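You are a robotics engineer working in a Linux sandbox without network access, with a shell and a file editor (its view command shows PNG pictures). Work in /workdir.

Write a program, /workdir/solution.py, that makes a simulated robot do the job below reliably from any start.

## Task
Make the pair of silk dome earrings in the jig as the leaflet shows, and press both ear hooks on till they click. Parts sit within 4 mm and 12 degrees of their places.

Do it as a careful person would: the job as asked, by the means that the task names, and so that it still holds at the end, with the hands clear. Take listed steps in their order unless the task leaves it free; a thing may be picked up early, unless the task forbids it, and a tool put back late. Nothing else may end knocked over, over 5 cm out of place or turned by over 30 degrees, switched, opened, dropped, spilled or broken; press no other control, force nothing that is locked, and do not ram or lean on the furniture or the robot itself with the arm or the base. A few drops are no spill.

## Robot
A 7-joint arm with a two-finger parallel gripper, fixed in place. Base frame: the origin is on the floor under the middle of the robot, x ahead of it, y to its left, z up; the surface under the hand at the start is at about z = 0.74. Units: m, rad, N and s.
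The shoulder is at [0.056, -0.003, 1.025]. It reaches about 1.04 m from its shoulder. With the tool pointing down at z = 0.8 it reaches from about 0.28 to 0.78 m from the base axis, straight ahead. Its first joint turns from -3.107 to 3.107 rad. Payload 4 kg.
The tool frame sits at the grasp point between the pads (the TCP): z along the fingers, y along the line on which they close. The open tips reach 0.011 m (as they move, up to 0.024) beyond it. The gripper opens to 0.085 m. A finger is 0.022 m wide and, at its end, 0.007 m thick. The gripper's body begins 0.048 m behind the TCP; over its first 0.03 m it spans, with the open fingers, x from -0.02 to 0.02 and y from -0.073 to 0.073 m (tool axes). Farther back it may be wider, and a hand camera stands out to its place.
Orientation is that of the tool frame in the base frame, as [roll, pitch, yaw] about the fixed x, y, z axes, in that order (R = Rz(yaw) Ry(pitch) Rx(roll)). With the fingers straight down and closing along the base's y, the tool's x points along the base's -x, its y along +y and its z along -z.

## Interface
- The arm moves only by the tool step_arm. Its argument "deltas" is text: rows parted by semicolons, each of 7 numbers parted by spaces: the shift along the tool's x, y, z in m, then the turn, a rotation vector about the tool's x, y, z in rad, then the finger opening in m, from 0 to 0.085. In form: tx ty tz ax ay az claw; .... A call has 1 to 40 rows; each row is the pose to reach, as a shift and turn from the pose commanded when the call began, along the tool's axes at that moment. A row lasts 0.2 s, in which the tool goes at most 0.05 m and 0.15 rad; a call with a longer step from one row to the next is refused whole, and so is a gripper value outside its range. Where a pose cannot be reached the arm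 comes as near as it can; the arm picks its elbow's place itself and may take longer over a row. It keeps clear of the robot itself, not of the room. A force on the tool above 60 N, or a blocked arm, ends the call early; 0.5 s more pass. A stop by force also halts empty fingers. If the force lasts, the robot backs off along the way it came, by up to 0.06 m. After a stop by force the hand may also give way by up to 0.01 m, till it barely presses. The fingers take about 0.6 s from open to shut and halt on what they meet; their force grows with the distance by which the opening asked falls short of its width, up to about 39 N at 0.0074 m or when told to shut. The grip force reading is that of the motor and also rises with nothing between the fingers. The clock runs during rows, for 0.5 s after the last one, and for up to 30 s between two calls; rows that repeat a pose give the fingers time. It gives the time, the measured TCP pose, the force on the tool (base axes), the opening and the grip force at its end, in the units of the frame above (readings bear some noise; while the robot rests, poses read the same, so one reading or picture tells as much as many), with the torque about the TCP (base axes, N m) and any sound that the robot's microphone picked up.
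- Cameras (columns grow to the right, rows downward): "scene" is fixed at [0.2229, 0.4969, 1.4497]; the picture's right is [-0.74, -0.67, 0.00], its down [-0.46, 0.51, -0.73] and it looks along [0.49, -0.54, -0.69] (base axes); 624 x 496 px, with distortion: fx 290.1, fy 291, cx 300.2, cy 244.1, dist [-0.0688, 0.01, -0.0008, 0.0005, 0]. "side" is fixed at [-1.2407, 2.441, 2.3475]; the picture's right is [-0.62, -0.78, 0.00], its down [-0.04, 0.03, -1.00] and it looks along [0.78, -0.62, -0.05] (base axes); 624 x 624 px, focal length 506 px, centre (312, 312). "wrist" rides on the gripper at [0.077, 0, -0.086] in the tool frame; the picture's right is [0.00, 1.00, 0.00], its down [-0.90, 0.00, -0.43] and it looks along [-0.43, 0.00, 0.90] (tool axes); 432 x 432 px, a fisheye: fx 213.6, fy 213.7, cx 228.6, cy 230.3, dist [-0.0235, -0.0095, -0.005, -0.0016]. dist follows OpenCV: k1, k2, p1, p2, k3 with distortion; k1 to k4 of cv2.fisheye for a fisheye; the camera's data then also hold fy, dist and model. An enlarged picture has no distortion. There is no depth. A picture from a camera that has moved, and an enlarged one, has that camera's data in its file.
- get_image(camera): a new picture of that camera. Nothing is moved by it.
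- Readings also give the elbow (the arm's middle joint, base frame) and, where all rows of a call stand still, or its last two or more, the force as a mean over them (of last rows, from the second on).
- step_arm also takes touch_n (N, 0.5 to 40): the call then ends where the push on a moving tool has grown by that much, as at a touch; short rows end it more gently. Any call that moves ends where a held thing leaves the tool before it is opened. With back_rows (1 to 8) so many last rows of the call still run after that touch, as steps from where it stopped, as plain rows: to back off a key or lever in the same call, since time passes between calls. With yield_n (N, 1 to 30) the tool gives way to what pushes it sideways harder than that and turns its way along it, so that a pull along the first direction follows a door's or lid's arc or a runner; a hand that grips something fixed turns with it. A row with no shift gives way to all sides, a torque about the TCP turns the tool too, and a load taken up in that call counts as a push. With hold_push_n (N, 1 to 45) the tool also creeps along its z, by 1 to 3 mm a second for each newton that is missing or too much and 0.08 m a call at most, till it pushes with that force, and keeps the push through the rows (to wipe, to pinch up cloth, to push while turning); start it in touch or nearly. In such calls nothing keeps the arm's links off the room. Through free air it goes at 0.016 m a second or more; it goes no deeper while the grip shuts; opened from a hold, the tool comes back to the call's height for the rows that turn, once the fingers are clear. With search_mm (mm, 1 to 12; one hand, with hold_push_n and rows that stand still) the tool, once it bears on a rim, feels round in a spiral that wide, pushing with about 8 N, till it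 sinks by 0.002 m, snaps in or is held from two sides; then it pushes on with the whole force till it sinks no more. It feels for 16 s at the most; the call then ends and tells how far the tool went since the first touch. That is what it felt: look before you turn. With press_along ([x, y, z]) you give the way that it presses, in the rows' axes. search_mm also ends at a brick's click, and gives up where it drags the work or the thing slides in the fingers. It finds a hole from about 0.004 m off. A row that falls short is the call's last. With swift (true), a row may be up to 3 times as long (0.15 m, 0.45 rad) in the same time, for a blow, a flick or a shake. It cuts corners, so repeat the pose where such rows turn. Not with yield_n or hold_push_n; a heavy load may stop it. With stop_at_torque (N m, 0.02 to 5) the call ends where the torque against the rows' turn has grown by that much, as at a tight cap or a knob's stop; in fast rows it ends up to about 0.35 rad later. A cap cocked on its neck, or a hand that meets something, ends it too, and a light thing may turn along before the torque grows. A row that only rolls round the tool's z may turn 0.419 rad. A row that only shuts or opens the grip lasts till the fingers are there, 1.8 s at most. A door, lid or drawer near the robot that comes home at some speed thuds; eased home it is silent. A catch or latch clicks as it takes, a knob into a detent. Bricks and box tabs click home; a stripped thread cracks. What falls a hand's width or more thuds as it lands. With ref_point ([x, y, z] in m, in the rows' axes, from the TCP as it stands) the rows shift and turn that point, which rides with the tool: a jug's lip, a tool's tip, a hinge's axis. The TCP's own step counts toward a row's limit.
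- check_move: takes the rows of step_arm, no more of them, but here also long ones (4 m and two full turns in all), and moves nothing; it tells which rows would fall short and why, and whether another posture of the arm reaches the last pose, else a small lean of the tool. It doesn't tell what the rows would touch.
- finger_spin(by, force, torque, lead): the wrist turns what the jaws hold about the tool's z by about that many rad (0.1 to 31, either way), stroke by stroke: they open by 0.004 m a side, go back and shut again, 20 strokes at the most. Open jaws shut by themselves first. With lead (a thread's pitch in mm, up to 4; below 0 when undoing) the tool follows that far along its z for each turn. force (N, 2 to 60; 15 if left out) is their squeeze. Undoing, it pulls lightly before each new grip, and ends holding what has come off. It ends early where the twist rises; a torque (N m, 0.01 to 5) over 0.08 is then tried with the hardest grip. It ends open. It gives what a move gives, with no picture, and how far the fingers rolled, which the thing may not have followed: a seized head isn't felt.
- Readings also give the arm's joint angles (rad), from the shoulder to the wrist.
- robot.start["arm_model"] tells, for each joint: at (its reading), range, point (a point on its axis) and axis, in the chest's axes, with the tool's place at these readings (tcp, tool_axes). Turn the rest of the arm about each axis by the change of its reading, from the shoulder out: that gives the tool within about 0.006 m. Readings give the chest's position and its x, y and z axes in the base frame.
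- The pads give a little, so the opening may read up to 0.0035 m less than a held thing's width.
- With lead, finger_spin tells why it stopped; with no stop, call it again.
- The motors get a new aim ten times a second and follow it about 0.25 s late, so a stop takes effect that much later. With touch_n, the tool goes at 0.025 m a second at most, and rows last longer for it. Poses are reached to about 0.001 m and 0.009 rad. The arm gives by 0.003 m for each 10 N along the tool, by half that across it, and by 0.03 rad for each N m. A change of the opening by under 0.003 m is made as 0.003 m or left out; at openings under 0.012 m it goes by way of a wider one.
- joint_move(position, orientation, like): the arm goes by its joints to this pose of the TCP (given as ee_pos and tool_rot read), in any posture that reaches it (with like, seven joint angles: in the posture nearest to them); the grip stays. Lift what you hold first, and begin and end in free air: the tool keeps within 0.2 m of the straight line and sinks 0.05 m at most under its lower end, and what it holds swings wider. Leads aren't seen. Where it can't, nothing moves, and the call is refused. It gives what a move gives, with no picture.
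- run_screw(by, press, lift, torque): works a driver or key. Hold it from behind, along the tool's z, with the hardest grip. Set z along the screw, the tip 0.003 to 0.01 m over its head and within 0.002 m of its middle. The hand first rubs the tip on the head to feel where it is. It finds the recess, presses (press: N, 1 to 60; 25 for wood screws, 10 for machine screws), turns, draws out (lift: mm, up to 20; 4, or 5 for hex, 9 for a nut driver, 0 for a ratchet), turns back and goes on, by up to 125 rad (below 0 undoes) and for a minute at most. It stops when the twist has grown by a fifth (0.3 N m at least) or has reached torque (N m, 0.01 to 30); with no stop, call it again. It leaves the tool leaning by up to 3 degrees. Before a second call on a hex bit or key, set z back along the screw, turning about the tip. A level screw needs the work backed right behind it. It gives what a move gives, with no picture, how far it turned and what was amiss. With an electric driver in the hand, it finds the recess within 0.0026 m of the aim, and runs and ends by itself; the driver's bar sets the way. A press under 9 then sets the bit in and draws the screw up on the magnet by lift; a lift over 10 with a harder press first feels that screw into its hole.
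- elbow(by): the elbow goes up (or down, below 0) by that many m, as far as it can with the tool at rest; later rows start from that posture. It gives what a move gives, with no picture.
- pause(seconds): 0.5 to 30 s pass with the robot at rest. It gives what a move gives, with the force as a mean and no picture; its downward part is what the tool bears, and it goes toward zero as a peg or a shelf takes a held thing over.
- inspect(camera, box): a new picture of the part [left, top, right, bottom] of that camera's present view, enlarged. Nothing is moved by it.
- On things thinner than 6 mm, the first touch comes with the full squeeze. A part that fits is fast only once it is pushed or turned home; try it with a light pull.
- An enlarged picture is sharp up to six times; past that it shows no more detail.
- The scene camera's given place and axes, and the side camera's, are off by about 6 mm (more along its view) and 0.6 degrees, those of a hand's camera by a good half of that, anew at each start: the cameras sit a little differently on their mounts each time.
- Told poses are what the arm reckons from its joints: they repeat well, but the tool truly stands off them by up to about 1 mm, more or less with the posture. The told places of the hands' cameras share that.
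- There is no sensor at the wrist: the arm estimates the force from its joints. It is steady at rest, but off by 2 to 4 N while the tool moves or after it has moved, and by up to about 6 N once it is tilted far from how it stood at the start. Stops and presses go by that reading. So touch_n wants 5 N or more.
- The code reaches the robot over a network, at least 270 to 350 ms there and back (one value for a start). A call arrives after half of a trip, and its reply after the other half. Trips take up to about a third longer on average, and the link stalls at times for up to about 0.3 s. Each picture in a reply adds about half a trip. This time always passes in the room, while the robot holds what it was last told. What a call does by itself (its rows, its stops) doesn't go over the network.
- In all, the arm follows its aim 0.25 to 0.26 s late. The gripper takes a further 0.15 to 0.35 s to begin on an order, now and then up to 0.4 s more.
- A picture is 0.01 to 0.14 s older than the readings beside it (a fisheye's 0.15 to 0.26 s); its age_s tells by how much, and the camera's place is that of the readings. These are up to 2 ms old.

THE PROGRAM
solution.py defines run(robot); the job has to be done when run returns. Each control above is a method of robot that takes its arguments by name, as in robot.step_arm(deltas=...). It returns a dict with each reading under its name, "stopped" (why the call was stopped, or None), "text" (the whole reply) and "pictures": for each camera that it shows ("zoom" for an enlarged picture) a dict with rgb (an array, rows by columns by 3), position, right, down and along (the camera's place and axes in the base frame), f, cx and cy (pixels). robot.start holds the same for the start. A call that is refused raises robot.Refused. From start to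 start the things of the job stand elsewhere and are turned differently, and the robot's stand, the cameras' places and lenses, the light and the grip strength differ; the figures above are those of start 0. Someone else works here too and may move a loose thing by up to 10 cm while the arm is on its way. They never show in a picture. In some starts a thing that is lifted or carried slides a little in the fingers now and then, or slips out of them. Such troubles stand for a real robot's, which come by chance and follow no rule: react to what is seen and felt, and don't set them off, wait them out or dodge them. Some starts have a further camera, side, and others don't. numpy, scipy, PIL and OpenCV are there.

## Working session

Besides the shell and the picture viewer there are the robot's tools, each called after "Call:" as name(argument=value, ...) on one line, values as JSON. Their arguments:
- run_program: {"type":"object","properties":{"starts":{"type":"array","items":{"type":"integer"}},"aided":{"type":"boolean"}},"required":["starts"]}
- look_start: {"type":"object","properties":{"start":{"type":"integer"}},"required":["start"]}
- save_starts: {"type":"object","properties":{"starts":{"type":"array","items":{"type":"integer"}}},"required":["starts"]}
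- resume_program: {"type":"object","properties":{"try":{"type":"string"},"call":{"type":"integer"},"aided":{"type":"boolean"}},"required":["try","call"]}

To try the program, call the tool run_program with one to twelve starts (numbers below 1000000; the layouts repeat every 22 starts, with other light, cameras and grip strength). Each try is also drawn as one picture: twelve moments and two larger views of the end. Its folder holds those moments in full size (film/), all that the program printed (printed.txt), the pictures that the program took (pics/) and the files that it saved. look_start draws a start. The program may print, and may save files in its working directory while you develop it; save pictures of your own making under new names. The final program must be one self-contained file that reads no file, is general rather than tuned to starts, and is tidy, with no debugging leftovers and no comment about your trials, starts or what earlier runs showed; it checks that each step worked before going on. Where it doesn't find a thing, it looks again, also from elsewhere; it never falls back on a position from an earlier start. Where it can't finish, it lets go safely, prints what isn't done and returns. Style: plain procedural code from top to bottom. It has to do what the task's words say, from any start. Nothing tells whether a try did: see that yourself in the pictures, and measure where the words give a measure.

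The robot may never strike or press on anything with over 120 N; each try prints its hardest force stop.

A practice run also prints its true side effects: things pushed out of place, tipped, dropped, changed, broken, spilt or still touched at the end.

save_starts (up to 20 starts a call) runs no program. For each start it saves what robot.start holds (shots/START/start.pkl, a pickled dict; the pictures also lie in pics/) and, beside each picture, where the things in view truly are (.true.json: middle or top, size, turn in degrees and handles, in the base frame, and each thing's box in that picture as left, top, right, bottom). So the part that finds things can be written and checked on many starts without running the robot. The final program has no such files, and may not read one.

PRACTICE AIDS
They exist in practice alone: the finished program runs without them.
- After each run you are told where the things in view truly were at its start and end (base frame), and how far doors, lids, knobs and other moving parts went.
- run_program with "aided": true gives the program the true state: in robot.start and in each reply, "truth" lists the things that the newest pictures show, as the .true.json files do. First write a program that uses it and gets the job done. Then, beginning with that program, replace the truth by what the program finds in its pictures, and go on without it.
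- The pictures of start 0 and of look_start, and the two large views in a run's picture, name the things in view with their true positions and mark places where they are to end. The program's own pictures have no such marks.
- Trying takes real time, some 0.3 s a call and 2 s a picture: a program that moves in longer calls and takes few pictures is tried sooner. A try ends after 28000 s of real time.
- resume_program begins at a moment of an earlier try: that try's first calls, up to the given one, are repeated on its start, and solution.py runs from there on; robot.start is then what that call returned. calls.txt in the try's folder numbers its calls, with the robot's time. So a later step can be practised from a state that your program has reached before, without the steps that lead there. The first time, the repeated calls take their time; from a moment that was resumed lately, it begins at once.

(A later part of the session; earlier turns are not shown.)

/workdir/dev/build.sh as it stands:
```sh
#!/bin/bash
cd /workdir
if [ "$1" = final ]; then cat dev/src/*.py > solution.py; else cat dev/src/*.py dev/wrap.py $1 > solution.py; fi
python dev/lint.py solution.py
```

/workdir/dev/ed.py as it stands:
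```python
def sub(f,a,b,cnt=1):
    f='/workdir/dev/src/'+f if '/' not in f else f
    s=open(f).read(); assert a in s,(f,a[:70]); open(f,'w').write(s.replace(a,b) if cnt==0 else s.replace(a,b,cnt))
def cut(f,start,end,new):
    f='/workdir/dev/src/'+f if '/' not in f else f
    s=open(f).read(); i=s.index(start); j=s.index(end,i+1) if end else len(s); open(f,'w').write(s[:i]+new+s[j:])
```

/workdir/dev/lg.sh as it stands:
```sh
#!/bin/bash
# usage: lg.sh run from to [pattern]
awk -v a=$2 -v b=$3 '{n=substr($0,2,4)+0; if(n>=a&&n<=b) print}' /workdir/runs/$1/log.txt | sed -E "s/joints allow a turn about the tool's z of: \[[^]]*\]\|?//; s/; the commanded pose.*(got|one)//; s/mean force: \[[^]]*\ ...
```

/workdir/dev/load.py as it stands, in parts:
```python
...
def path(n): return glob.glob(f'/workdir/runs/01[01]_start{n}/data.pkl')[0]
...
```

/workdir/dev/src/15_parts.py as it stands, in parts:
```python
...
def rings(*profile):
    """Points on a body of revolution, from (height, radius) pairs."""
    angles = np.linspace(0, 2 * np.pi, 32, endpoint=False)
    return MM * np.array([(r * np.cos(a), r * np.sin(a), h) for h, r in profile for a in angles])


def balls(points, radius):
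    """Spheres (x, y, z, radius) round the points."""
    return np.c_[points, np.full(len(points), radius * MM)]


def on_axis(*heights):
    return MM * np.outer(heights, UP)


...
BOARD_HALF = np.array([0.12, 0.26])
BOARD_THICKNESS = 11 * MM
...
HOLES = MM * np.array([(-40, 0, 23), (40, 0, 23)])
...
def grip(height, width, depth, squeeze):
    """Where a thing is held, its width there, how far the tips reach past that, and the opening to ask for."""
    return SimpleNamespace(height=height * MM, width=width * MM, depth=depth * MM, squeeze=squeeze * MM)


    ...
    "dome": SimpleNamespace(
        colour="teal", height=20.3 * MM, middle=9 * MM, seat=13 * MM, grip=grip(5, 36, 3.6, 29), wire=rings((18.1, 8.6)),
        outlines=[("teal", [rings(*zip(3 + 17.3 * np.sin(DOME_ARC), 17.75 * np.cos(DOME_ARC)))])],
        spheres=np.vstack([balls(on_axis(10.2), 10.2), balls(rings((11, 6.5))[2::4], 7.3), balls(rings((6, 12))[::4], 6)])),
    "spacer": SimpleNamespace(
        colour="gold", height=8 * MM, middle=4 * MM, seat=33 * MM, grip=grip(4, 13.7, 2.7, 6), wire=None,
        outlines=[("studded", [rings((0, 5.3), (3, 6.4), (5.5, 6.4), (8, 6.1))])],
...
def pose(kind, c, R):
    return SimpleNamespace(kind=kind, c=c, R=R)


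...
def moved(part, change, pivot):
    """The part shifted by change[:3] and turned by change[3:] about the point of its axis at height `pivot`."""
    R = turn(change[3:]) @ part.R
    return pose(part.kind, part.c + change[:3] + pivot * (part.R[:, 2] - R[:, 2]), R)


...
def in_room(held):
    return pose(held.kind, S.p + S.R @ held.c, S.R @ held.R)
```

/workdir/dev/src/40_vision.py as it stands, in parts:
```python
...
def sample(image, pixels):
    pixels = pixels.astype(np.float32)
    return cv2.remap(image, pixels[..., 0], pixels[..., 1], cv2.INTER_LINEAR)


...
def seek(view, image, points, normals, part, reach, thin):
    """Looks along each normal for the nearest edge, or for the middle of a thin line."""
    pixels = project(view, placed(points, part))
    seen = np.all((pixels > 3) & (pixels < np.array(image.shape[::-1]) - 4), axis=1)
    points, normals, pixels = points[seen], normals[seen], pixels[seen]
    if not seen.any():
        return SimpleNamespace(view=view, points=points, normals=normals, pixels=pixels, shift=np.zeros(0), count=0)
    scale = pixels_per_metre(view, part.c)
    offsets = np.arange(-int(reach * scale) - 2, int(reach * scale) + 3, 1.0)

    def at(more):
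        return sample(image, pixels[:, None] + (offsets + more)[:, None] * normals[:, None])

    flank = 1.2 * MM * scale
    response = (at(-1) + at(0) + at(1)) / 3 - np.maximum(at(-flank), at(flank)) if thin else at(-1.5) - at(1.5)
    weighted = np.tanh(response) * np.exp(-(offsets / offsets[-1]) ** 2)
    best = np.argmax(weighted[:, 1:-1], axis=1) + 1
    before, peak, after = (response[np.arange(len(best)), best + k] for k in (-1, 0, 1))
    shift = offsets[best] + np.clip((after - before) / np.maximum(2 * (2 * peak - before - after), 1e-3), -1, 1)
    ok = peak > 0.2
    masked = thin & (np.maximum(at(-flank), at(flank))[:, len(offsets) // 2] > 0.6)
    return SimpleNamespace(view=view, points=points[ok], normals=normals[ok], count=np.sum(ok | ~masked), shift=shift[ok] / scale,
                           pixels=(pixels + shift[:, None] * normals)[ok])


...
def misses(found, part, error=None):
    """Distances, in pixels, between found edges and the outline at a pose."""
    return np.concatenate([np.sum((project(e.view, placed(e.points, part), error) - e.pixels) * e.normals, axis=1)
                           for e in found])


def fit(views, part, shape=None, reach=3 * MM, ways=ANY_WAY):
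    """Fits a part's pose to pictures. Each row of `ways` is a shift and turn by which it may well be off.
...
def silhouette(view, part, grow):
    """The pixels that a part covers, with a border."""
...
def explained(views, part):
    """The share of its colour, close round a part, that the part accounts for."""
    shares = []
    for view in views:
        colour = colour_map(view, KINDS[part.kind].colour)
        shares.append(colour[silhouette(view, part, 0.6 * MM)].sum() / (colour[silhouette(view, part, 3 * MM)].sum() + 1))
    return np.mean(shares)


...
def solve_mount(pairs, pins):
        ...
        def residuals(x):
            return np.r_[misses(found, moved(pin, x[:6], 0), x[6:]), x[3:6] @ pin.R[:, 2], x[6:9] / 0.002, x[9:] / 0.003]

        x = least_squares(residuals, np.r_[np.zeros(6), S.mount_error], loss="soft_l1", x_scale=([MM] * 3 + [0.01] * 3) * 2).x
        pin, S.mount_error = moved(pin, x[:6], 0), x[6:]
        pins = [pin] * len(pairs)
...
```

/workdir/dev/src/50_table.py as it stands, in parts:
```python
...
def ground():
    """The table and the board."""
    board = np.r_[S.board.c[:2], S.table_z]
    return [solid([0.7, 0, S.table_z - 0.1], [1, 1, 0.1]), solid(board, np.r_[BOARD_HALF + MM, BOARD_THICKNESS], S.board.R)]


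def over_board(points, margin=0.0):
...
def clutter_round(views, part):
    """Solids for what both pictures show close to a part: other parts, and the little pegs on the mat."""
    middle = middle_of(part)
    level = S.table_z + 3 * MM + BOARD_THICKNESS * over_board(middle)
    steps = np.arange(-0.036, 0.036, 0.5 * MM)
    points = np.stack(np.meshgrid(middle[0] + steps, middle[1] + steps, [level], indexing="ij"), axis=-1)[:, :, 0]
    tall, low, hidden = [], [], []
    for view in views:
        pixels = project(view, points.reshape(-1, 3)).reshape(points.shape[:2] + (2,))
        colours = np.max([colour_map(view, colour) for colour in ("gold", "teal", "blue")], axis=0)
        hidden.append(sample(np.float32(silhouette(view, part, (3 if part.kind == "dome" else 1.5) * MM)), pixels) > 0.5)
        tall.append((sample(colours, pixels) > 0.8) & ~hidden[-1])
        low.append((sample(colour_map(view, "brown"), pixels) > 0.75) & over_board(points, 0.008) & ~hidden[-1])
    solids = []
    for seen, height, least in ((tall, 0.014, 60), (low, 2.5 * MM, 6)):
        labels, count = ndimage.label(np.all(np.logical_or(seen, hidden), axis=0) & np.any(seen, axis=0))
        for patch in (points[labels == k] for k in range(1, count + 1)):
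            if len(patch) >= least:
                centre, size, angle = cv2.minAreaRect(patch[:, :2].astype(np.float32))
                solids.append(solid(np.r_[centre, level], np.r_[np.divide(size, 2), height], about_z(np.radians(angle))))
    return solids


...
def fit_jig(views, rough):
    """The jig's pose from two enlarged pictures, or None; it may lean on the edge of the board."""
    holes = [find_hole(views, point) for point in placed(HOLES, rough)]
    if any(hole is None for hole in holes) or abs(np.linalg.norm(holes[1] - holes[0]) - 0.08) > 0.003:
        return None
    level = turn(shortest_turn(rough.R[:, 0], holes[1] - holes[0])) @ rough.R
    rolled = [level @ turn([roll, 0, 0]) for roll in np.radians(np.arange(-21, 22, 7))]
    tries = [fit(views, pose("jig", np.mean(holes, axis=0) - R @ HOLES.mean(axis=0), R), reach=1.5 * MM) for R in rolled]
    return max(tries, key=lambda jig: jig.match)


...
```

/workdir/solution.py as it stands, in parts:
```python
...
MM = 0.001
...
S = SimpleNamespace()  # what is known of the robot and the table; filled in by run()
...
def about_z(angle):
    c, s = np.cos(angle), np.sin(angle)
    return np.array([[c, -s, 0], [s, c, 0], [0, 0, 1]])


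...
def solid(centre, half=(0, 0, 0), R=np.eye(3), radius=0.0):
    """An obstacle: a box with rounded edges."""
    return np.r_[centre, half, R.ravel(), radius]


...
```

```bash
cd /workdir; cat > /tmp/e.py <<'EOF'
import sys; sys.path.insert(0,'dev')
from ed import *
sub('15_parts.py','''        colour="teal", height=20.3 * MM, middle=9 * MM, seat=13 * MM, grip=grip(5, 36, 3.6, 29), wire=rings((18.1, 8.6)),
''','''        colour="teal", height=20.3 * MM, middle=9 * MM, seat=13 * MM, grip=grip(5, 36, 3.6, 29),
        wire=rings((18.1, 8.6)),
''')
sub('15_parts.py','''        spheres=np.vstack([balls(on_axis(10.2), 10.2), balls(rings((11, 6.5))[2::4], 7.3), balls(rings((6, 12))[::4], 6)])),
''','''        spheres=np.vstack([balls(on_axis(10.2), 10.2), balls(rings((11, 6.5))[2::4], 7.3),
                           balls(rings((6, 12))[::4], 6)])),
''')
sub('40_vision.py','''    return SimpleNamespace(view=view, points=points[ok], normals=normals[ok], count=np.sum(ok | ~masked), shift=shift[ok] / scale,
                           pixels=(pixels + shift[:, None] * normals)[ok])
''','''    return SimpleNamespace(view=view, points=points[ok], normals=normals[ok], count=np.sum(ok | ~masked),
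                           shift=shift[ok] / scale, pixels=(pixels + shift[:, None] * normals)[ok])
''')
sub('40_vision.py','''        shares.append(colour[silhouette(view, part, 0.6 * MM)].sum() / (colour[silhouette(view, part, 3 * MM)].sum() + 1))
''','''        own, around = (colour[silhouette(view, part, grow * MM)].sum() for grow in (0.6, 3))
        shares.append(own / (around + 1))
''')
sub('40_vision.py','''            return np.r_[misses(found, moved(pin, x[:6], 0), x[6:]), x[3:6] @ pin.R[:, 2], x[6:9] / 0.002, x[9:] / 0.003]

        x = least_squares(residuals, np.r_[np.zeros(6), S.mount_error], loss="soft_l1", x_scale=([MM] * 3 + [0.01] * 3) * 2).x
''','''            spin = x[3:6] @ pin.R[:, 2]
            return np.r_[misses(found, moved(pin, x[:6], 0), x[6:]), spin, x[6:9] / 0.002, x[9:] / 0.003]

        scales = ([MM] * 3 + [0.01] * 3) * 2
        x = least_squares(residuals, np.r_[np.zeros(6), S.mount_error], loss="soft_l1", x_scale=scales).x
''')
sub('50_table.py','''    return [solid([0.7, 0, S.table_z - 0.1], [1, 1, 0.1]), solid(board, np.r_[BOARD_HALF + MM, BOARD_THICKNESS], S.board.R)]
''','''    return [solid([0.7, 0, S.table_z - 0.1], [1, 1, 0.1]),
            solid(board, np.r_[BOARD_HALF + MM, BOARD_THICKNESS], S.board.R)]
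''')
sub('50_table.py','''        hidden.append(sample(np.float32(silhouette(view, part, (3 if part.kind == "dome" else 1.5) * MM)), pixels) > 0.5)
''','''        own = silhouette(view, part, (3 if part.kind == "dome" else 1.5) * MM)
        hidden.append(sample(np.float32(own), pixels) > 0.5)
''')
sub('50_table.py','''                solids.append(solid(np.r_[centre, level], np.r_[np.divide(size, 2), height], about_z(np.radians(angle))))
''','''                half = np.r_[np.divide(size, 2), height]
                solids.append(solid(np.r_[centre, level], half, about_z(np.radians(angle))))
''')
sub('50_table.py','''    tries = [fit(views, pose("jig", np.mean(holes, axis=0) - R @ HOLES.mean(axis=0), R), reach=1.5 * MM) for R in rolled]
''','''    tries = [fit(views, pose("jig", np.mean(holes, axis=0) - R @ HOLES.mean(axis=0), R), reach=1.5 * MM)
             for R in rolled]
''')
sub('15_parts.py','''    return pose(held.kind, S.p + S.R @ held.c, S.R @ held.R)
''','''    return pose(held.kind, S.p + S.R @ held.c, S.R @ held.R)

''')
EOF
python /tmp/e.py; awk 'length>120 {print FILENAME":"FNR": "length}' dev/src/*.py
for f in dev/src/*.py; do echo "$f: last: $(tail -n 2 $f | cat -A | cut -c1-40 | tr '\n' '|')  first: $(head -n 2 $f | cut -c1-40 | tr '\n' '|')"; done
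echo '_MAXCALLS,_MAXSET=2500,40' > dev/x_long.py; dev/build.sh dev/x_long.py; tail -3 solution.py; cat dev/lint.py
```

```text
dev/src/10_head.py: last:     return about_z(side) @ about_y(-tilt|$|  first: """Makes the pair of silk dome earrings:||
dev/src/15_parts.py: last:     return pose(held.kind, S.p + S.R @ h|$|  first: |# --------------------------------------|
dev/src/20_arm.py: last:     if np.linalg.norm(S.p - p) > 0.008 o|        raise Setback("the arm did not a|  first: |# --------------------------------------|
dev/src/30_camera.py: last:             return views$|    raise Setback("there is no place to |  first: |# --------------------------------------|
dev/src/40_vision.py: last:         pins = [pin] * len(pairs)$|    return max(np.linalg.norm(placed(0.0|  first: |# --------------------------------------|
dev/src/50_table.py: last:     aside = np.cross(placed(shape.sphere|    return thing.colour == shape.colour |  first: |# --------------------------------------|
dev/src/60_find.py: last:     carry_along(assembled(), S.jig, jig)|    S.jig = jig$|  first: |# --------------------------------------|
dev/src/70_handle.py: last:     raise Setback(f"the {part.kind} cann|$|  first: |# --------------------------------------|
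dev/src/80_build.py: last:             step = ORDER[len(station.par|            print(f"Not done: earring {s|  first: |# --------------------------------------|
unused globals: []
dups set() lines 1941
        _pk.dump(_D.replies, open("replies.pkl", "wb"))
        print(f"t={_D.t:.0f} calls={_D.n} cpu={_time.process_time():.0f}", [len(s.parts) for s in S.stations], "; ".join(_D.setbacks)[:600])
_MAXCALLS,_MAXSET=2500,40
import ast,sys,builtins,symtable
src=open(sys.argv[1]).read(); tree=ast.parse(src)
top=symtable.symtable(src,'s','exec')
defined={s.get_name() for s in top.get_symbols() if s.is_assigned() or s.is_imported() or s.is_namespace()}|set(dir(builtins))
used=set()
def walk(t):
    for s in t.get_symbols():
        if s.is_referenced() and (s.is_global() or t is top):
            used.add(s.get_name())
            if s.get_name() not in defined and not s.get_name().startswith('_'): print('undefined',s.get_name(),'in',t.get_name())
    for c in t.get_children(): walk(c)
walk(top)
print('unused globals:',[n for n in defined-set(dir(builtins))-used if not n.startswith('_') and n!='run'])
names=[n.name for n in tree.body if isinstance(n,ast.FunctionDef)]
print('dups',{n for n in names if names.count(n)>1}-{'run'}, 'lines',src.count('\n'))
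```

```bash
cd /workdir; python - <<'EOF'
import glob
fs=sorted(glob.glob('dev/src/*.py'))
for f in fs:
    s=open(f).read().rstrip('\n')+'\n'
    if f!=fs[-1]: s+='\n'
    open(f,'w').write(s)
EOF
dev/build.sh dev/x_long.py
```

```text
unused globals: []
dups set() lines 1946
```

Call:
run_program(starts=[12,13,14,15,16,17,18,19,20,21], aided=false)

```text
start 12: the program ran to its end; ended at 1256 s after 718 calls; force stops 0; side effects: none; picture: runs/021_start12/film.png
truly, at the start (base frame, m): earring jig middle [0.617, -0.277, 0.762], turned 14.0 degrees; pearl drop pin middle [0.6, 0.11, 0.783], turned -90.0 degrees; silk dome middle [0.693, 0.066, 0.761], turned 99.0 degrees; silk bead middle [0.751, -0.106, 0.758], turned -156.0 degrees; pearl drop pin middle [0.6, -0.16, 0.783], turned -90.0 degrees; silk dome middle [0.767, -0.026, 0.761], turned -14.0 degrees; silk bead middle [0.703, -0.101, 0.758], turned 80.0 degrees; ear hook middle [0.667, -0.076, 0.757], turned -153.0 degrees
truly, at the end (base frame, m): earring jig middle [0.465, -0.102, 0.751], turned 89.0 degrees; silk dome middle [0.465, -0.142, 0.775], turned 99.0 degrees; stone spacer middle [0.466, -0.142, 0.789], turned 11.0 degrees; silk bead middle [0.467, -0.061, 0.8], turned -177.0 degrees; silk dome middle [0.466, -0.061, 0.775], turned -21.0 degrees; silk bead middle [0.466, -0.142, 0.8], turned 67.0 degrees; ear hook middle [0.809, 0.141, 0.75], turned -35.0 degrees; ear hook middle [0.465, -0.143, 0.822], turned -92.0 degrees; earring board middle [0.685, -0.025, 0.749], turned -90.0 degrees
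Not done: earring 2 still lacks the hook (the hook cannot be reached).
t=1256 calls=718 cpu=60 [5, 4] 53:the jig slipped out; 392:the hook cannot be reached; 414:the hook cannot be reached; 436:the hook cannot be reached; 458:the hook cannot be reached; 480:the hook cannot be reached; 502:the hook cannot be reached; 524:the hook cannot be reached; 546:the hook cannot be reached; 568:the hook cannot be reached; 590:the hook cannot be reached; 612:the hook cannot be reached; 634:the hook cannot be reached; 656:the hook cannot be reached; 678:the hook cannot be reached

start 13: the program ran to its end; ended at 756 s after 409 calls; force stops 0; side effects: none; picture: runs/021_start13/film.png
truly, at the start (base frame, m): earring jig middle [0.544, 0.113, 0.762], turned 105.0 degrees; pearl drop pin middle [0.5, 0.21, 0.783], turned -90.0 degrees; silk dome middle [0.566, -0.097, 0.761], turned -70.0 degrees; silk bead middle [0.732, 0.219, 0.747], turned 21.0 degrees; pearl drop pin middle [0.5, -0.06, 0.783], turned -90.0 degrees; silk dome middle [0.667, 0.138, 0.761], turned 133.0 degrees
truly, at the end (base frame, m): earring jig middle [0.544, 0.113, 0.762], turned 105.0 degrees; silk dome middle [0.554, 0.074, 0.786], turned -81.0 degrees; silk bead middle [0.533, 0.152, 0.811], turned -4.0 degrees; silk dome middle [0.534, 0.152, 0.786], turned 124.0 degrees; stone spacer middle [0.533, 0.152, 0.8], turned 127.0 degrees; ear hook middle [0.555, 0.073, 0.833], turned -74.0 degrees; ear hook middle [0.534, 0.151, 0.833], turned -74.0 degrees; earring board middle [0.585, 0.075, 0.749], turned -90.0 degrees; earring leaflet middle [0.863, 0.064, 0.873], turned -91.0 degrees
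t=756 calls=409 cpu=34 [5, 5]

start 14: the program ran to its end; ended at 901 s after 470 calls; force stops 0; side effects: none; picture: runs/021_start14/film.png
truly, at the start (base frame, m): earring jig middle [0.545, -0.002, 0.762], turned 100.0 degrees; pearl drop pin middle [0.55, 0.16, 0.783], turned -90.0 degrees; silk dome middle [0.701, 0.151, 0.761], turned -38.0 degrees; stone spacer middle [0.694, 0.052, 0.755], turned 131.0 degrees; silk bead middle [0.653, 0.079, 0.758], turned 75.0 degrees; silk dome middle [0.741, 0.0, 0.761], turned 121.0 degrees; silk bead middle [0.643, 0.0, 0.758], turned -27.0 degrees; ear hook middle [0.639, -0.052, 0.757], turned -93.0 degrees; earring board middle [0.635, 0.025, 0.749], turned -90.0 degrees
truly, at the end (base frame, m): earring jig middle [0.544, -0.002, 0.762], turned 99.0 degrees; silk dome middle [0.551, -0.041, 0.786], turned -51.0 degrees; stone spacer middle [0.55, -0.041, 0.8], turned 133.0 degrees; silk bead middle [0.537, 0.038, 0.811], turned 69.0 degrees; silk dome middle [0.538, 0.038, 0.786], turned 129.0 degrees; stone spacer middle [0.537, 0.038, 0.8], turned -47.0 degrees; silk bead middle [0.55, -0.041, 0.811], turned -33.0 degrees; ear hook middle [0.538, 0.037, 0.833], turned -83.0 degrees; ear hook middle [0.551, -0.043, 0.833], turned -82.0 degrees; earring board middle [0.635, 0.025, 0.749], turned -90.0 degrees
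t=900 calls=470 cpu=37 [5, 5]

start 15: the program ran to its end; ended at 886 s after 467 calls; force stops 0; side effects: none; picture: runs/021_start15/film.png
truly, at the start (base frame, m): earring jig middle [0.586, 0.018, 0.762], turned -155.0 degrees; pearl drop pin middle [0.6, 0.11, 0.783], turned -90.0 degrees; silk dome middle [0.722, 0.18, 0.761], turned -150.0 degrees; silk bead middle [0.765, -0.037, 0.758], turned 103.0 degrees; pearl drop pin middle [0.6, -0.16, 0.783], turned -90.0 degrees; silk dome middle [0.719, 0.109, 0.761], turned 129.0 degrees; silk bead middle [0.785, -0.133, 0.758], turned 98.0 degrees; earring board middle [0.685, -0.025, 0.749], turned -90.0 degrees
truly, at the end (base frame, m): earring jig middle [0.465, 0.015, 0.751], turned -90.0 degrees; silk dome middle [0.465, 0.055, 0.775], turned -134.0 degrees; stone spacer middle [0.465, 0.055, 0.789], turned -52.0 degrees; silk bead middle [0.466, -0.024, 0.8], turned 107.0 degrees; silk dome middle [0.465, -0.025, 0.775], turned 125.0 degrees; silk bead middle [0.466, 0.055, 0.8], turned 70.0 degrees; ear hook middle [0.465, 0.053, 0.822], turned -89.0 degrees; ear hook middle [0.465, -0.026, 0.822], turned -91.0 degrees; earring board middle [0.685, -0.025, 0.749], turned -90.0 degrees
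t=885 calls=467 cpu=42 [5, 5]

start 16: the program ran to its end; ended at 819 s after 431 calls; force stops 0; side effects: none; picture: runs/021_start16/film.png
truly, at the start (base frame, m): earring jig middle [0.589, -0.062, 0.762], turned -157.0 degrees; pearl drop pin middle [0.6, 0.06, 0.783], turned -90.0 degrees; silk dome middle [0.739, -0.015, 0.761], turned 157.0 degrees; silk bead middle [0.776, 0.143, 0.758], turned -45.0 degrees; silk dome middle [0.756, -0.078, 0.761], turned -41.0 degrees; silk bead middle [0.754, -0.284, 0.758], turned 28.0 degrees; earring board middle [0.685, -0.075, 0.749], turned -90.0 degrees
truly, at the end (base frame, m): earring jig middle [0.465, -0.053, 0.751], turned -90.0 degrees; silk dome middle [0.465, -0.093, 0.775], turned 157.0 degrees; silk bead middle [0.465, -0.013, 0.8], turned -61.0 degrees; silk dome middle [0.466, -0.013, 0.775], turned -63.0 degrees; stone spacer middle [0.465, -0.013, 0.789], turned 98.0 degrees; ear hook middle [0.466, -0.015, 0.822], turned -90.0 degrees; ear hook middle [0.465, -0.095, 0.822], turned -91.0 degrees; earring board middle [0.685, -0.075, 0.749], turned -90.0 degrees
t=818 calls=431 cpu=38 [5, 5]

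start 17: the program ran to its end; ended at 1876 s after 984 calls; force stops 0; side effects: none; picture: runs/021_start17/film.png
truly, at the start (base frame, m): earring jig middle [0.514, 0.01, 0.762], turned 163.0 degrees; pearl drop pin middle [0.55, 0.11, 0.783], turned -90.0 degrees; silk dome middle [0.745, -0.032, 0.761], turned -47.0 degrees; stone spacer middle [0.65, 0.054, 0.755], turned 30.0 degrees; silk bead middle [0.71, 0.123, 0.758], turned -1.0 degrees; pearl drop pin middle [0.55, -0.16, 0.783], turned -90.0 degrees; silk dome middle [0.669, -0.189, 0.761], turned 56.0 degrees; stone spacer middle [0.668, -0.044, 0.755], turned -97.0 degrees; silk bead middle [0.743, -0.109, 0.758], turned -119.0 degrees; ear hook middle [0.728, 0.177, 0.757], turned -150.0 degrees; ear hook middle [0.775, 0.029, 0.748], turned 174.0 degrees; earring board middle [0.635, -0.025, 0.749], turned -90.0 degrees
truly, at the end (base frame, m): earring jig middle [0.416, 0.018, 0.751], turned 90.0 degrees; silk dome middle [0.416, 0.058, 0.775], turned -39.0 degrees; stone spacer middle [0.415, -0.022, 0.789], turned 27.0 degrees; silk bead middle [0.416, -0.023, 0.8], turned -28.0 degrees; silk dome middle [0.416, -0.022, 0.775], turned 62.0 degrees; silk bead middle [0.417, 0.058, 0.8], turned -115.0 degrees; ear hook middle [0.415, -0.023, 0.822], turned -92.0 degrees; ear hook middle [0.765, 0.034, 0.746], turned 178.0 degrees; earring board middle [0.635, -0.025, 0.749], turned -90.0 degrees
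Not done: earring 2 still lacks the hook (the hook cannot be gripped the right way).
t=1875 calls=984 cpu=115 [5, 4] 362:the hook cannot be reached; 420:the hook cannot be gripped the right way; 478:the hook cannot be gripped the right way; 536:the hook cannot be gripped the right way; 566:the hook cannot be reached; 588:the hook cannot be reached; 610:the hook cannot be reached; 632:the hook cannot be reached; 654:the hook cannot be reached; 712:the hook cannot be gripped the right way; 770:the hook cannot be gripped the right way; 828:the hook cannot be gripped the right way; 886:the hook cannot be gripped the right way; 944:the hook cannot be gripped the right way

start 18: the program ran to its end; ended at 1201 s after 699 calls; force stops 0; side effects: none; picture: runs/021_start18/film.png
truly, at the start (base frame, m): earring jig middle [0.545, 0.067, 0.762], turned 10.0 degrees; pearl drop pin middle [0.55, 0.21, 0.783], turned -90.0 degrees; silk dome middle [0.713, 0.16, 0.761], turned 127.0 degrees; silk bead middle [0.749, 0.267, 0.758], turned 126.0 degrees; pearl drop pin middle [0.55, -0.06, 0.783], turned -90.0 degrees; silk dome middle [0.693, 0.065, 0.761], turned 96.0 degrees; silk bead middle [0.612, -0.076, 0.758], turned 106.0 degrees; ear hook middle [0.77, 0.162, 0.746], turned -5.0 degrees; ear hook middle [0.613, 0.194, 0.759], turned -78.0 degrees; earring board middle [0.635, 0.075, 0.749], turned -90.0 degrees
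truly, at the end (base frame, m): earring jig middle [0.416, 0.058, 0.751], turned 90.0 degrees; silk dome middle [0.416, 0.098, 0.775], turned 131.0 degrees; stone spacer middle [0.415, 0.018, 0.789], turned -58.0 degrees; silk bead middle [0.415, 0.098, 0.8], turned 83.0 degrees; silk dome middle [0.416, 0.018, 0.775], turned 87.0 degrees; silk bead middle [0.416, 0.018, 0.8], turned 169.0 degrees; ear hook middle [0.77, 0.162, 0.746], turned -5.0 degrees; ear hook middle [0.416, 0.016, 0.822], turned -90.0 degrees; earring board middle [0.635, 0.075, 0.749], turned -90.0 degrees
Not done: earring 2 still lacks the hook (the hook cannot be reached).
t=1201 calls=699 cpu=64 [5, 4] 371:the hook cannot be reached; 393:the hook cannot be reached; 415:the hook cannot be reached; 437:the hook cannot be reached; 459:the hook cannot be reached; 481:the hook cannot be reached; 503:the hook cannot be reached; 525:the hook cannot be reached; 547:the hook cannot be reached; 569:the hook cannot be reached; 591:the hook cannot be reached; 613:the hook cannot be reached; 635:the hook cannot be reached; 657:the hook cannot be reached

start 19: the program ran to its end; ended at 1280 s after 729 calls; force stops 0; side effects: none; picture: runs/021_start19/film.png
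truly, at the start (base frame, m): earring jig middle [0.532, -0.017, 0.762], turned 101.0 degrees; pearl drop pin middle [0.5, 0.11, 0.783], turned -90.0 degrees; silk dome middle [0.585, 0.11, 0.761], turned -120.0 degrees; silk bead middle [0.69, 0.137, 0.758], turned 24.0 degrees; pearl drop pin middle [0.5, -0.16, 0.783], turned -90.0 degrees; silk dome middle [0.556, -0.21, 0.761], turned 19.0 degrees; silk bead middle [0.689, -0.104, 0.758], turned -12.0 degrees; ear hook middle [0.695, -0.206, 0.757], turned 37.0 degrees; earring board middle [0.585, -0.025, 0.749], turned -90.0 degrees
truly, at the end (base frame, m): earring jig middle [0.532, -0.017, 0.762], turned 100.0 degrees; silk dome middle [0.525, 0.022, 0.786], turned -76.0 degrees; stone spacer middle [0.524, 0.022, 0.8], turned 92.0 degrees; silk bead middle [0.539, -0.057, 0.811], turned 7.0 degrees; silk dome middle [0.539, -0.056, 0.786], turned 13.0 degrees; stone spacer middle [0.539, -0.057, 0.8], turned 43.0 degrees; silk bead middle [0.525, 0.023, 0.811], turned -9.0 degrees; ear hook middle [0.525, 0.021, 0.833], turned -80.0 degrees; ear hook middle [0.539, -0.057, 0.833], turned -81.0 degrees; earring board middle [0.585, -0.025, 0.749], turned -90.0 degrees; earring leaflet middle [0.85, -0.054, 0.873], turned -85.0 degrees
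t=1280 calls=729 cpu=57 [5, 5] 66:the pin slipped out; 96:the pin is not in its place; 188:the pin slipped out; 218:the pin is not in its place; 285:there is no free way; 319:the fingers did not close on the dome; 528:the hook is no longer where it was; 612:the hook slipped out; 638:the hook is not in its place

start 20: the program ran to its end; ended at 807 s after 446 calls; force stops 0; side effects: none; picture: runs/021_start20/film.png
truly, at the start (base frame, m): earring jig middle [0.526, -0.108, 0.762], turned 28.0 degrees; pearl drop pin middle [0.55, 0.06, 0.783], turned -90.0 degrees; silk dome middle [0.702, -0.068, 0.761], turned 130.0 degrees; silk bead middle [0.702, 0.009, 0.758], turned 102.0 degrees; pearl drop pin middle [0.55, -0.21, 0.783], turned -90.0 degrees; silk dome middle [0.735, -0.137, 0.761], turned 119.0 degrees; stone spacer middle [0.666, -0.177, 0.755], turned 91.0 degrees; silk bead middle [0.747, -0.286, 0.758], turned -67.0 degrees; ear hook middle [0.653, 0.019, 0.757], turned -163.0 degrees; ear hook middle [0.621, 0.002, 0.757], turned -9.0 degrees; earring board middle [0.635, -0.075, 0.749], turned -90.0 degrees
truly, at the end (base frame, m): earring jig middle [0.414, -0.095, 0.751], turned 90.0 degrees; silk dome middle [0.414, -0.055, 0.775], turned 151.0 degrees; stone spacer middle [0.414, -0.055, 0.789], turned 41.0 degrees; silk bead middle [0.414, -0.135, 0.8], turned 99.0 degrees; silk dome middle [0.414, -0.135, 0.775], turned 83.0 degrees; stone spacer middle [0.413, -0.135, 0.789], turned 102.0 degrees; silk bead middle [0.413, -0.055, 0.8], turned -102.0 degrees; ear hook middle [0.414, -0.056, 0.822], turned -90.0 degrees; ear hook middle [0.414, -0.136, 0.822], turned -90.0 degrees; earring board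 middle [0.635, -0.075, 0.749], turned -90.0 degrees
t=807 calls=446 cpu=39 [5, 5]

start 21: the program ran to its end; ended at 770 s after 420 calls; force stops 0; side effects: none; picture: runs/021_start21/film.png
truly, at the start (base frame, m): earring jig middle [0.545, -0.075, 0.762], turned -90.0 degrees; pearl drop pin middle [0.5, 0.06, 0.783], turned -90.0 degrees; silk dome middle [0.658, 0.05, 0.761], turned 135.0 degrees; silk bead middle [0.69, -0.054, 0.758], turned -4.0 degrees; pearl drop pin middle [0.5, -0.21, 0.783], turned -90.0 degrees; silk dome middle [0.664, -0.288, 0.761], turned 82.0 degrees; silk bead middle [0.645, -0.203, 0.758], turned -139.0 degrees; earring board middle [0.585, -0.075, 0.749], turned -90.0 degrees
truly, at the end (base frame, m): earring jig middle [0.545, -0.075, 0.762], turned -90.0 degrees; silk dome middle [0.545, -0.115, 0.786], turned 123.0 degrees; silk bead middle [0.544, -0.035, 0.811], turned 26.0 degrees; silk dome middle [0.545, -0.035, 0.786], turned 79.0 degrees; stone spacer middle [0.544, -0.035, 0.8], turned 124.0 degrees; silk bead middle [0.545, -0.115, 0.811], turned -128.0 degrees; ear hook middle [0.545, -0.036, 0.833], turned -91.0 degrees; ear hook middle [0.545, -0.116, 0.833], turned -91.0 degrees; earring board middle [0.585, -0.075, 0.749], turned -90.0 degrees; earring leaflet middle [0.838, -0.07, 0.873], turned -89.0 degrees
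t=769 calls=420 cpu=35 [5, 5]
```

```bash
cd /workdir
W=220 dev/lg.sh 021_start18 335 395; echo; W=220 dev/lg.sh 021_start12 355 415
```

```text
335 * step_arm {'touch_n': 6} (442.4,-147.3,768.6) F [1.7, 2.0, 1.0] w12.7 stopped in row 10: TOUCH
337 => set_down -> hook(442.2,-148.1,746.2) tilt90.6 ax73 x-15  
341 look_at -> hook(441.8,-148.8,745.5) tilt89.7 ax73 x-18 m0.91 table 0.7392 clutter 0 
341 plan_grasp -> grasp p(446.6,-133.2,765.4) lean45 side73 held(2.4,0.0,25.6) slant45 cost2.19  
346 * step_arm {'touch_n': 7} (448.5,-129.1,770.3) F [0.4, 0.3, 4.0] w22.1 
347 * step_arm {'touch_n': 7} (447.3,-133.7,765.1) F [1.4, 1.7, 3.2] w22.1 
348 => take_hold -> None (2.5,-0.0,25.3) slant44.8 m0.00 w12.7 room hook(442.6,-148.9,745.4) tilt89.7 ax73 x-18 
349 measure_grip() -> None (2.3,-0.1,25.4) slant44.8 m0.80 w12.7 room hook(442.1,-149.2,745.5) tilt89.6 ax73 x-18 
352 put_on(st0[4])
356 measure_pin(st0[4], [2]) -> True pin(414.8,16.8,752.0) tilt0.4 ax49 x4 m0.90 
358 look_in_hand() -> 0.0007 (1.6,-0.1,25.6) slant44.2 m0.78 w12.7 room hook(416.0,16.8,828.5) tilt0.6 ax-6 x-0 
361 * step_arm {'touch_n': 7} (429.9,5.1,824.2) F [3.6, 1.8, 2.9] w12.7 
363 review(st0[4])
367 seen_on_pin([2], st0[4], hook) -> hook(414.8,17.0,809.1) tilt0.3 ax106 x-17 m0.84  
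367 => review -> None hook(414.8,17.0,809.1) tilt0.3 ax106 x-17 m0.84 rise 2.1 
367 fetch(hook, st1[4])
371 look_at -> hook(769.6,176.0,746.2) tilt89.9 ax-95 x-5 m0.88 table 0.7392 clutter 0 
371 plan_grasp -> None  
371 plan_grasp -> None  
371 plan_grasp -> None  
371 nudge(hook(769.6,176.0,746.2) tilt89.9 ax-95 x-5 m0.88)
371 !! nudge: Setback the hook cannot be reached
371 back_off()
373 locate_jig()
377 => locate_jig -> None jig(415.6,57.7,738.7) tilt0.4 ax-106 x90 m0.65 
377 survey()
389 => survey -> None hook(769.6,176.0,746.2) 
389 fetch(hook, st1[4])
393 look_at -> hook(769.7,176.0,745.8) tilt89.8 ax-95 x-5 m0.89 table 0.7392 clutter 0 
393 plan_grasp -> None  
393 plan_grasp -> None  
393 plan_grasp -> None  
393 nudge(hook(769.7,176.0,745.8) tilt89.8 ax-95 x-5 m0.89)
393 !! nudge: Setback the hook cannot be reached
393 back_off()
395 locate_jig()

358 seen_on_pin([2], st1[3], bead) -> bead(467.0,-61.3,792.6) tilt0.9 ax-86 x-147 m0.92  
358 => review -> None bead(467.0,-61.3,792.6) tilt0.9 ax-86 x-147 m0.92 rise -0.4 
358 fetch(hook, st0[4])
362 look_at -> hook(675.3,-88.2,757.1) tilt89.6 ax117 x-153 m0.88 table 0.7399 clutter 0 
362 plan_grasp -> grasp p(667.9,-73.7,777.1) lean45 side117 held(2.4,0.0,25.6) slant45 cost2.60  
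367 * step_arm {'touch_n': 7} (665.0,-68.8,781.9) F [-3.2, 0.9, -3.8] w22.1 
368 * step_arm {'touch_n': 7} (667.5,-73.8,776.0) F [-2.4, -0.9, -2.8] w21.8 
369 => take_hold -> None (2.2,0.0,25.1) slant44.9 m0.00 w12.8 room hook(674.7,-88.0,756.7) tilt89.6 ax117 x-153 
370 measure_grip() -> None (1.7,0.1,25.1) slant45.0 m0.76 w12.8 room hook(675.0,-87.7,757.0) tilt89.8 ax117 x-153 
373 put_on(st0[4])
377 measure_pin(st0[4], [2]) -> True pin(465.8,-142.2,751.6) tilt0.4 ax126 x12 m0.90 
379 look_in_hand() -> 0.0003 (2.0,0.1,25.1) slant44.7 m0.81 w12.8 room hook(465.4,-141.8,828.3) tilt0.3 ax130 x-163 
382 * step_arm {'touch_n': 7} (476.9,-156.8,825.5) F [3.4, 0.3, 6.4] w12.8 
384 review(st0[4])
388 seen_on_pin([2], st0[4], hook) -> hook(465.5,-142.3,808.5) tilt1.0 ax36 x-161 m0.82  
388 => review -> None hook(465.5,-142.3,808.5) tilt1.0 ax36 x-161 m0.82 rise 1.8 
388 fetch(hook, st1[4])
392 look_at -> hook(817.3,153.1,745.7) tilt75.0 ax-131 x-35 m0.90 table 0.7399 clutter 0 
392 plan_grasp -> None  
392 plan_grasp -> None  
392 plan_grasp -> None  
392 nudge(hook(817.3,153.1,745.7) tilt75.0 ax-131 x-35 m0.90)
392 !! nudge: Setback the hook cannot be reached
392 back_off()
394 locate_jig()
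398 => locate_jig -> None jig(465.9,-101.3,738.9) tilt0.5 ax-152 x89 m0.67 
398 survey()
410 => survey -> None hook(817.3,153.1,745.7) 
410 fetch(hook, st1[4])
414 look_at -> hook(817.3,152.9,744.9) tilt76.9 ax-131 x-35 m0.78 table 0.7399 clutter 0 
414 plan_grasp -> None  
414 plan_grasp -> None  
414 plan_grasp -> None  
414 nudge(hook(817.3,152.9,744.9) tilt76.9 ax-131 x-35 m0.78)
414 !! nudge: Setback the hook cannot be reached
414 back_off()
```

View /workdir/runs/021_start18/film.png

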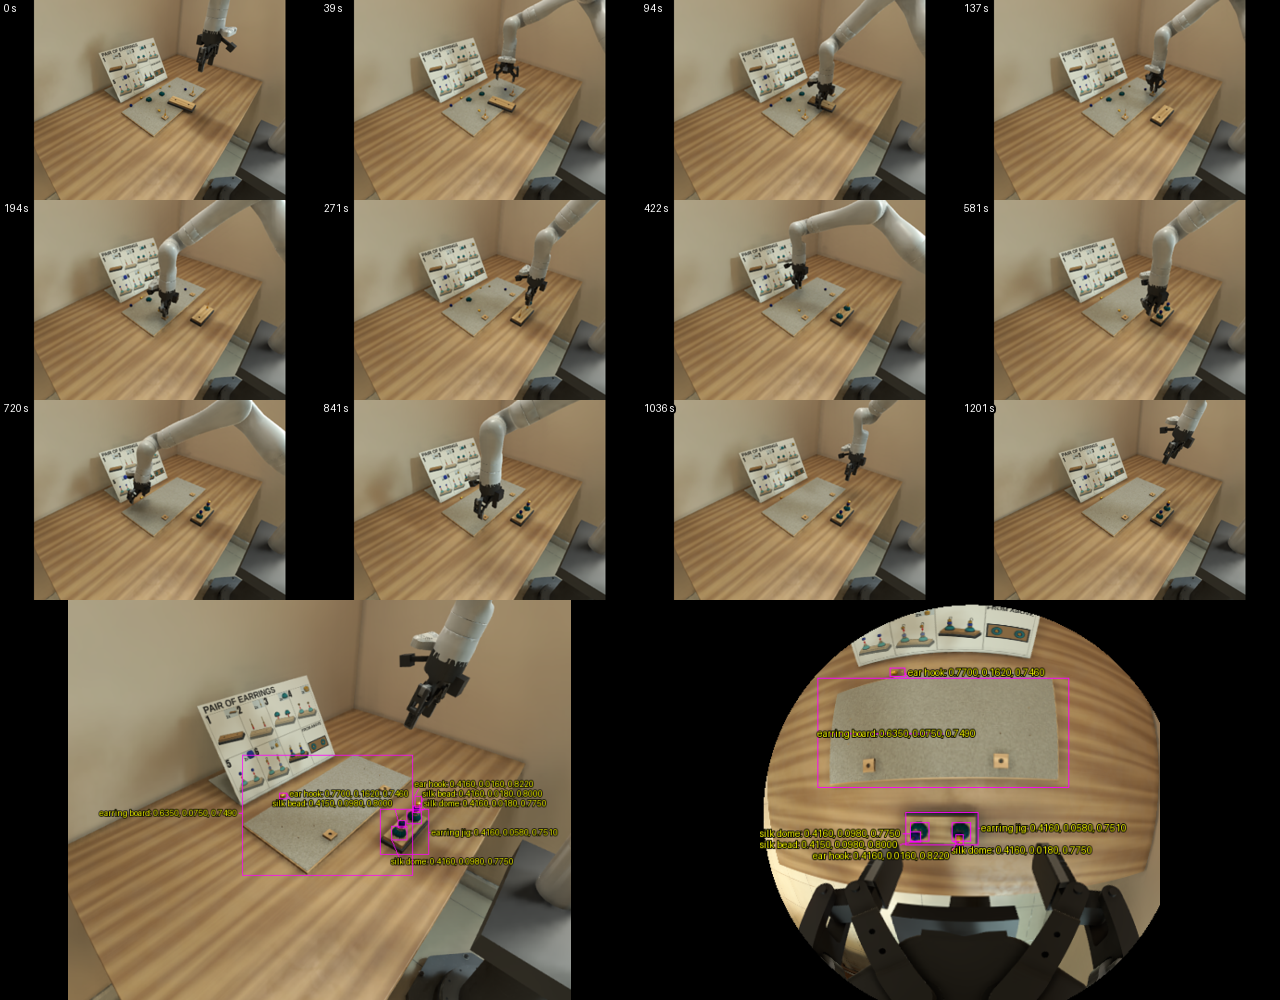

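```bash
cd /workdir; cat dev/pic.py dev/replay.py; W=220 dev/lg.sh 021_start17 340 440 | head -70; ls runs/021_start18/pics | sed -n '1,3p'
```

```text
"""pic.py run cols size call... (a-b = all picture calls in the range) -> /tmp/a.png"""
import sys; sys.path.insert(0,'/workdir/dev')
from replay import picmap
from PIL import Image, ImageDraw
cols,size=int(sys.argv[2]),int(sys.argv[3]); run=sys.argv[1]; ims=[]
for a in sys.argv[4:]:
    if '_' in a: run=a; continue
    m=picmap(run); lo,hi=(a.split('-')*2)[:2] if '-' not in a else a.split('-')
    for n in m:
        if int(lo)<=n<=int(hi):
            im=Image.open(m[n]).convert('RGB').resize((size,size),Image.LANCZOS); ImageDraw.Draw(im).text((2,2),f'{run[4:]}:{n}',fill=(255,0,255)); ims.append(im)
W=Image.new('RGB',(cols*size,-(-len(ims)//cols)*size))
for i,im in enumerate(ims): W.paste(im,(i%cols*size,i//cols*size))
W.save('/tmp/a.png')
"""Replays a recorded try offline: replay(run, upto, hook) re-executes that run's solution.py (or current src) on recorded replies."""
import pickle, glob, sys, os, io
import numpy as np
from PIL import Image
np.set_printoptions(precision=3,suppress=True,linewidth=170)
class Stop(BaseException): pass
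def picmap(run):
    d=f'/workdir/runs/{run}'
    files=sorted((f for f in glob.glob(d+'/pics/*.png') if not os.path.basename(f).startswith('000')),key=lambda f:int(os.path.basename(f).split('_')[0]))
    calls=[int(l.split()[0]) for l in open(d+'/calls.txt') if l.split()[-1] in ('inspect','get_image')]
    assert len(files)>=len(calls),(len(files),len(calls))
    return dict(zip(calls,files))
class Robot:
    replay=True
    class Refused(Exception): pass
    def __init__(self,run,upto):
        self.dir=f'/workdir/runs/{run}'; self.R=pickle.load(open(self.dir+'/replies.pkl','rb')); self.i=0; self.n=0; self.upto=upto; self.calls=[]
        self.pics=picmap(run); self.start=self.fill(self.R[0])
    def fill(self,r):
        r=dict(r); r['pictures']={c:dict(p,rgb=np.array(Image.open(self.pics.get(self.n) or f'{self.dir}/pics/000_{c}.png').convert('RGB'))) for c,p in r.get('pictures',{}).items()}
        return r
    def __getattr__(self,name):
        def g(**k):
            self.calls.append((name,k))
            if self.n>=self.upto: raise Stop()
            self.i+=1; r=self.R[self.i]
            if 'refused' in r: raise self.Refused(r['refused'])
            self.n+=1
            return self.fill(r)
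        return g
def replies(run): return [r for r in pickle.load(open(f'/workdir/runs/{run}/replies.pkl','rb')) if 'refused' not in r]
def replay(run,upto):
    """returns (globals, robot, frames) stopped just before call upto+1"""
    G={}; src=open(f'/workdir/runs/{run}/solution.py').read()
    exec(compile(src,f'/workdir/runs/{run}/solution.py','exec'),G)
    G['_D'].log=io.StringIO(); rb=Robot(run,upto); frames={}
    try: G['_run'](G['_Tap'](rb))
    except Stop as e:
        tb=e.__traceback__
        while tb: frames[tb.tb_frame.f_code.co_name]=dict(tb.tb_frame.f_locals); tb=tb.tb_next
    return G,rb,frames
344 * step_arm {'touch_n': 7} (427.3,-38.1,824.5) F [0.2, 1.3, 3.4] w12.9 
346 review(st0[4])
350 seen_on_pin([2], st0[4], hook) -> hook(416.3,-22.3,808.7) tilt0.4 ax63 x-166 m0.84  
350 => review -> None hook(416.3,-22.3,808.7) tilt0.4 ax63 x-166 m0.84 rise 2.2 
350 fetch(hook, st1[4])
354 look_at -> hook(777.1,43.4,746.0) tilt90.5 ax-96 x176 m0.92 table 0.7392 clutter 0 
354 plan_grasp -> None  
354 plan_grasp -> None  
354 plan_grasp -> None  
354 nudge(hook(777.1,43.4,746.0) tilt90.5 ax-96 x176 m0.92)
357 * step_arm {'touch_n': 10} (776.1,35.7,777.5) F [-0.4, -1.4, 3.7] w0.0 
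362 look_at -> hook(770.9,43.8,746.0) tilt91.4 ax-93 x177 m0.94 table 0.7392 clutter 0 
362 plan_grasp -> None  
362 plan_grasp -> None  
362 plan_grasp -> None  
362 nudge(hook(770.9,43.8,746.0) tilt91.4 ax-93 x177 m0.94)
362 !! nudge: Setback the hook cannot be reached
362 back_off()
364 locate_jig()
368 => locate_jig -> None jig(416.3,18.5,739.1) tilt0.2 ax-28 x89 m0.64 
368 survey()
380 => survey -> None hook(770.9,43.8,746.0) 
380 fetch(hook, st1[4])
384 look_at -> hook(770.9,44.1,745.8) tilt88.6 ax-93 x177 m0.89 table 0.7392 clutter 0 
384 plan_grasp -> None  
384 plan_grasp -> None  
384 plan_grasp -> None  
384 nudge(hook(770.9,44.1,745.8) tilt88.6 ax-93 x177 m0.89)
387 * step_arm {'touch_n': 10} (774.3,37.6,776.3) F [-0.5, -0.3, 1.8] w0.0 
392 look_at -> hook(766.6,44.3,745.9) tilt89.5 ax-93 x177 m0.87 table 0.7392 clutter 0 
392 plan_grasp -> None  
392 plan_grasp -> None  
392 plan_grasp -> None  
392 nudge(hook(766.6,44.3,745.9) tilt89.5 ax-93 x177 m0.87)
395 * step_arm {'touch_n': 10} (770.7,37.8,776.2) F [-0.7, 0.0, 2.0] w0.0 
400 look_at -> hook(766.6,44.5,746.0) tilt89.6 ax-93 x177 m0.83 table 0.7392 clutter 0 
400 plan_grasp -> None  
400 plan_grasp -> None  
400 plan_grasp -> None  
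400 nudge(hook(766.6,44.5,746.0) tilt89.6 ax-93 x177 m0.83)
403 * step_arm {'touch_n': 10} (770.4,37.6,776.3) F [-0.4, -1.7, 1.0] w0.0 
408 look_at -> hook(766.7,45.6,746.2) tilt90.0 ax-93 x177 m0.80 table 0.7392 clutter 0 
408 plan_grasp -> None  
408 plan_grasp -> None  
408 plan_grasp -> None  
408 nudge(hook(766.7,45.6,746.2) tilt90.0 ax-93 x177 m0.80)
411 * step_arm {'touch_n': 10} (770.7,39.1,776.4) F [0.1, -1.0, 3.5] w0.0 
416 look_at -> hook(766.5,45.8,745.8) tilt89.4 ax-93 x177 m0.88 table 0.7392 clutter 0 
416 plan_grasp -> None  
416 plan_grasp -> None  
416 plan_grasp -> None  
416 nudge(hook(766.5,45.8,745.8) tilt89.4 ax-93 x177 m0.88)
419 * step_arm {'touch_n': 10} (770.7,38.7,776.2) F [-0.8, -0.8, 2.1] w0.0 
420 !! fetch: Setback the hook cannot be gripped the right way
420 back_off()
422 locate_jig()
426 => locate_jig -> None jig(415.8,18.4,738.9) tilt0.5 ax13 x89 m0.51 
426 survey()
438 => survey -> None hook(766.5,45.8,745.8) 
438 fetch(hook, st1[4])
000_scene.json
000_scene.png
000_wrist.json
```

```bash
cd /workdir; python dev/pic.py 021_start18 3 400 368-371 021_start17 351-354 021_start12 389-392
```

```text
(no output)
```

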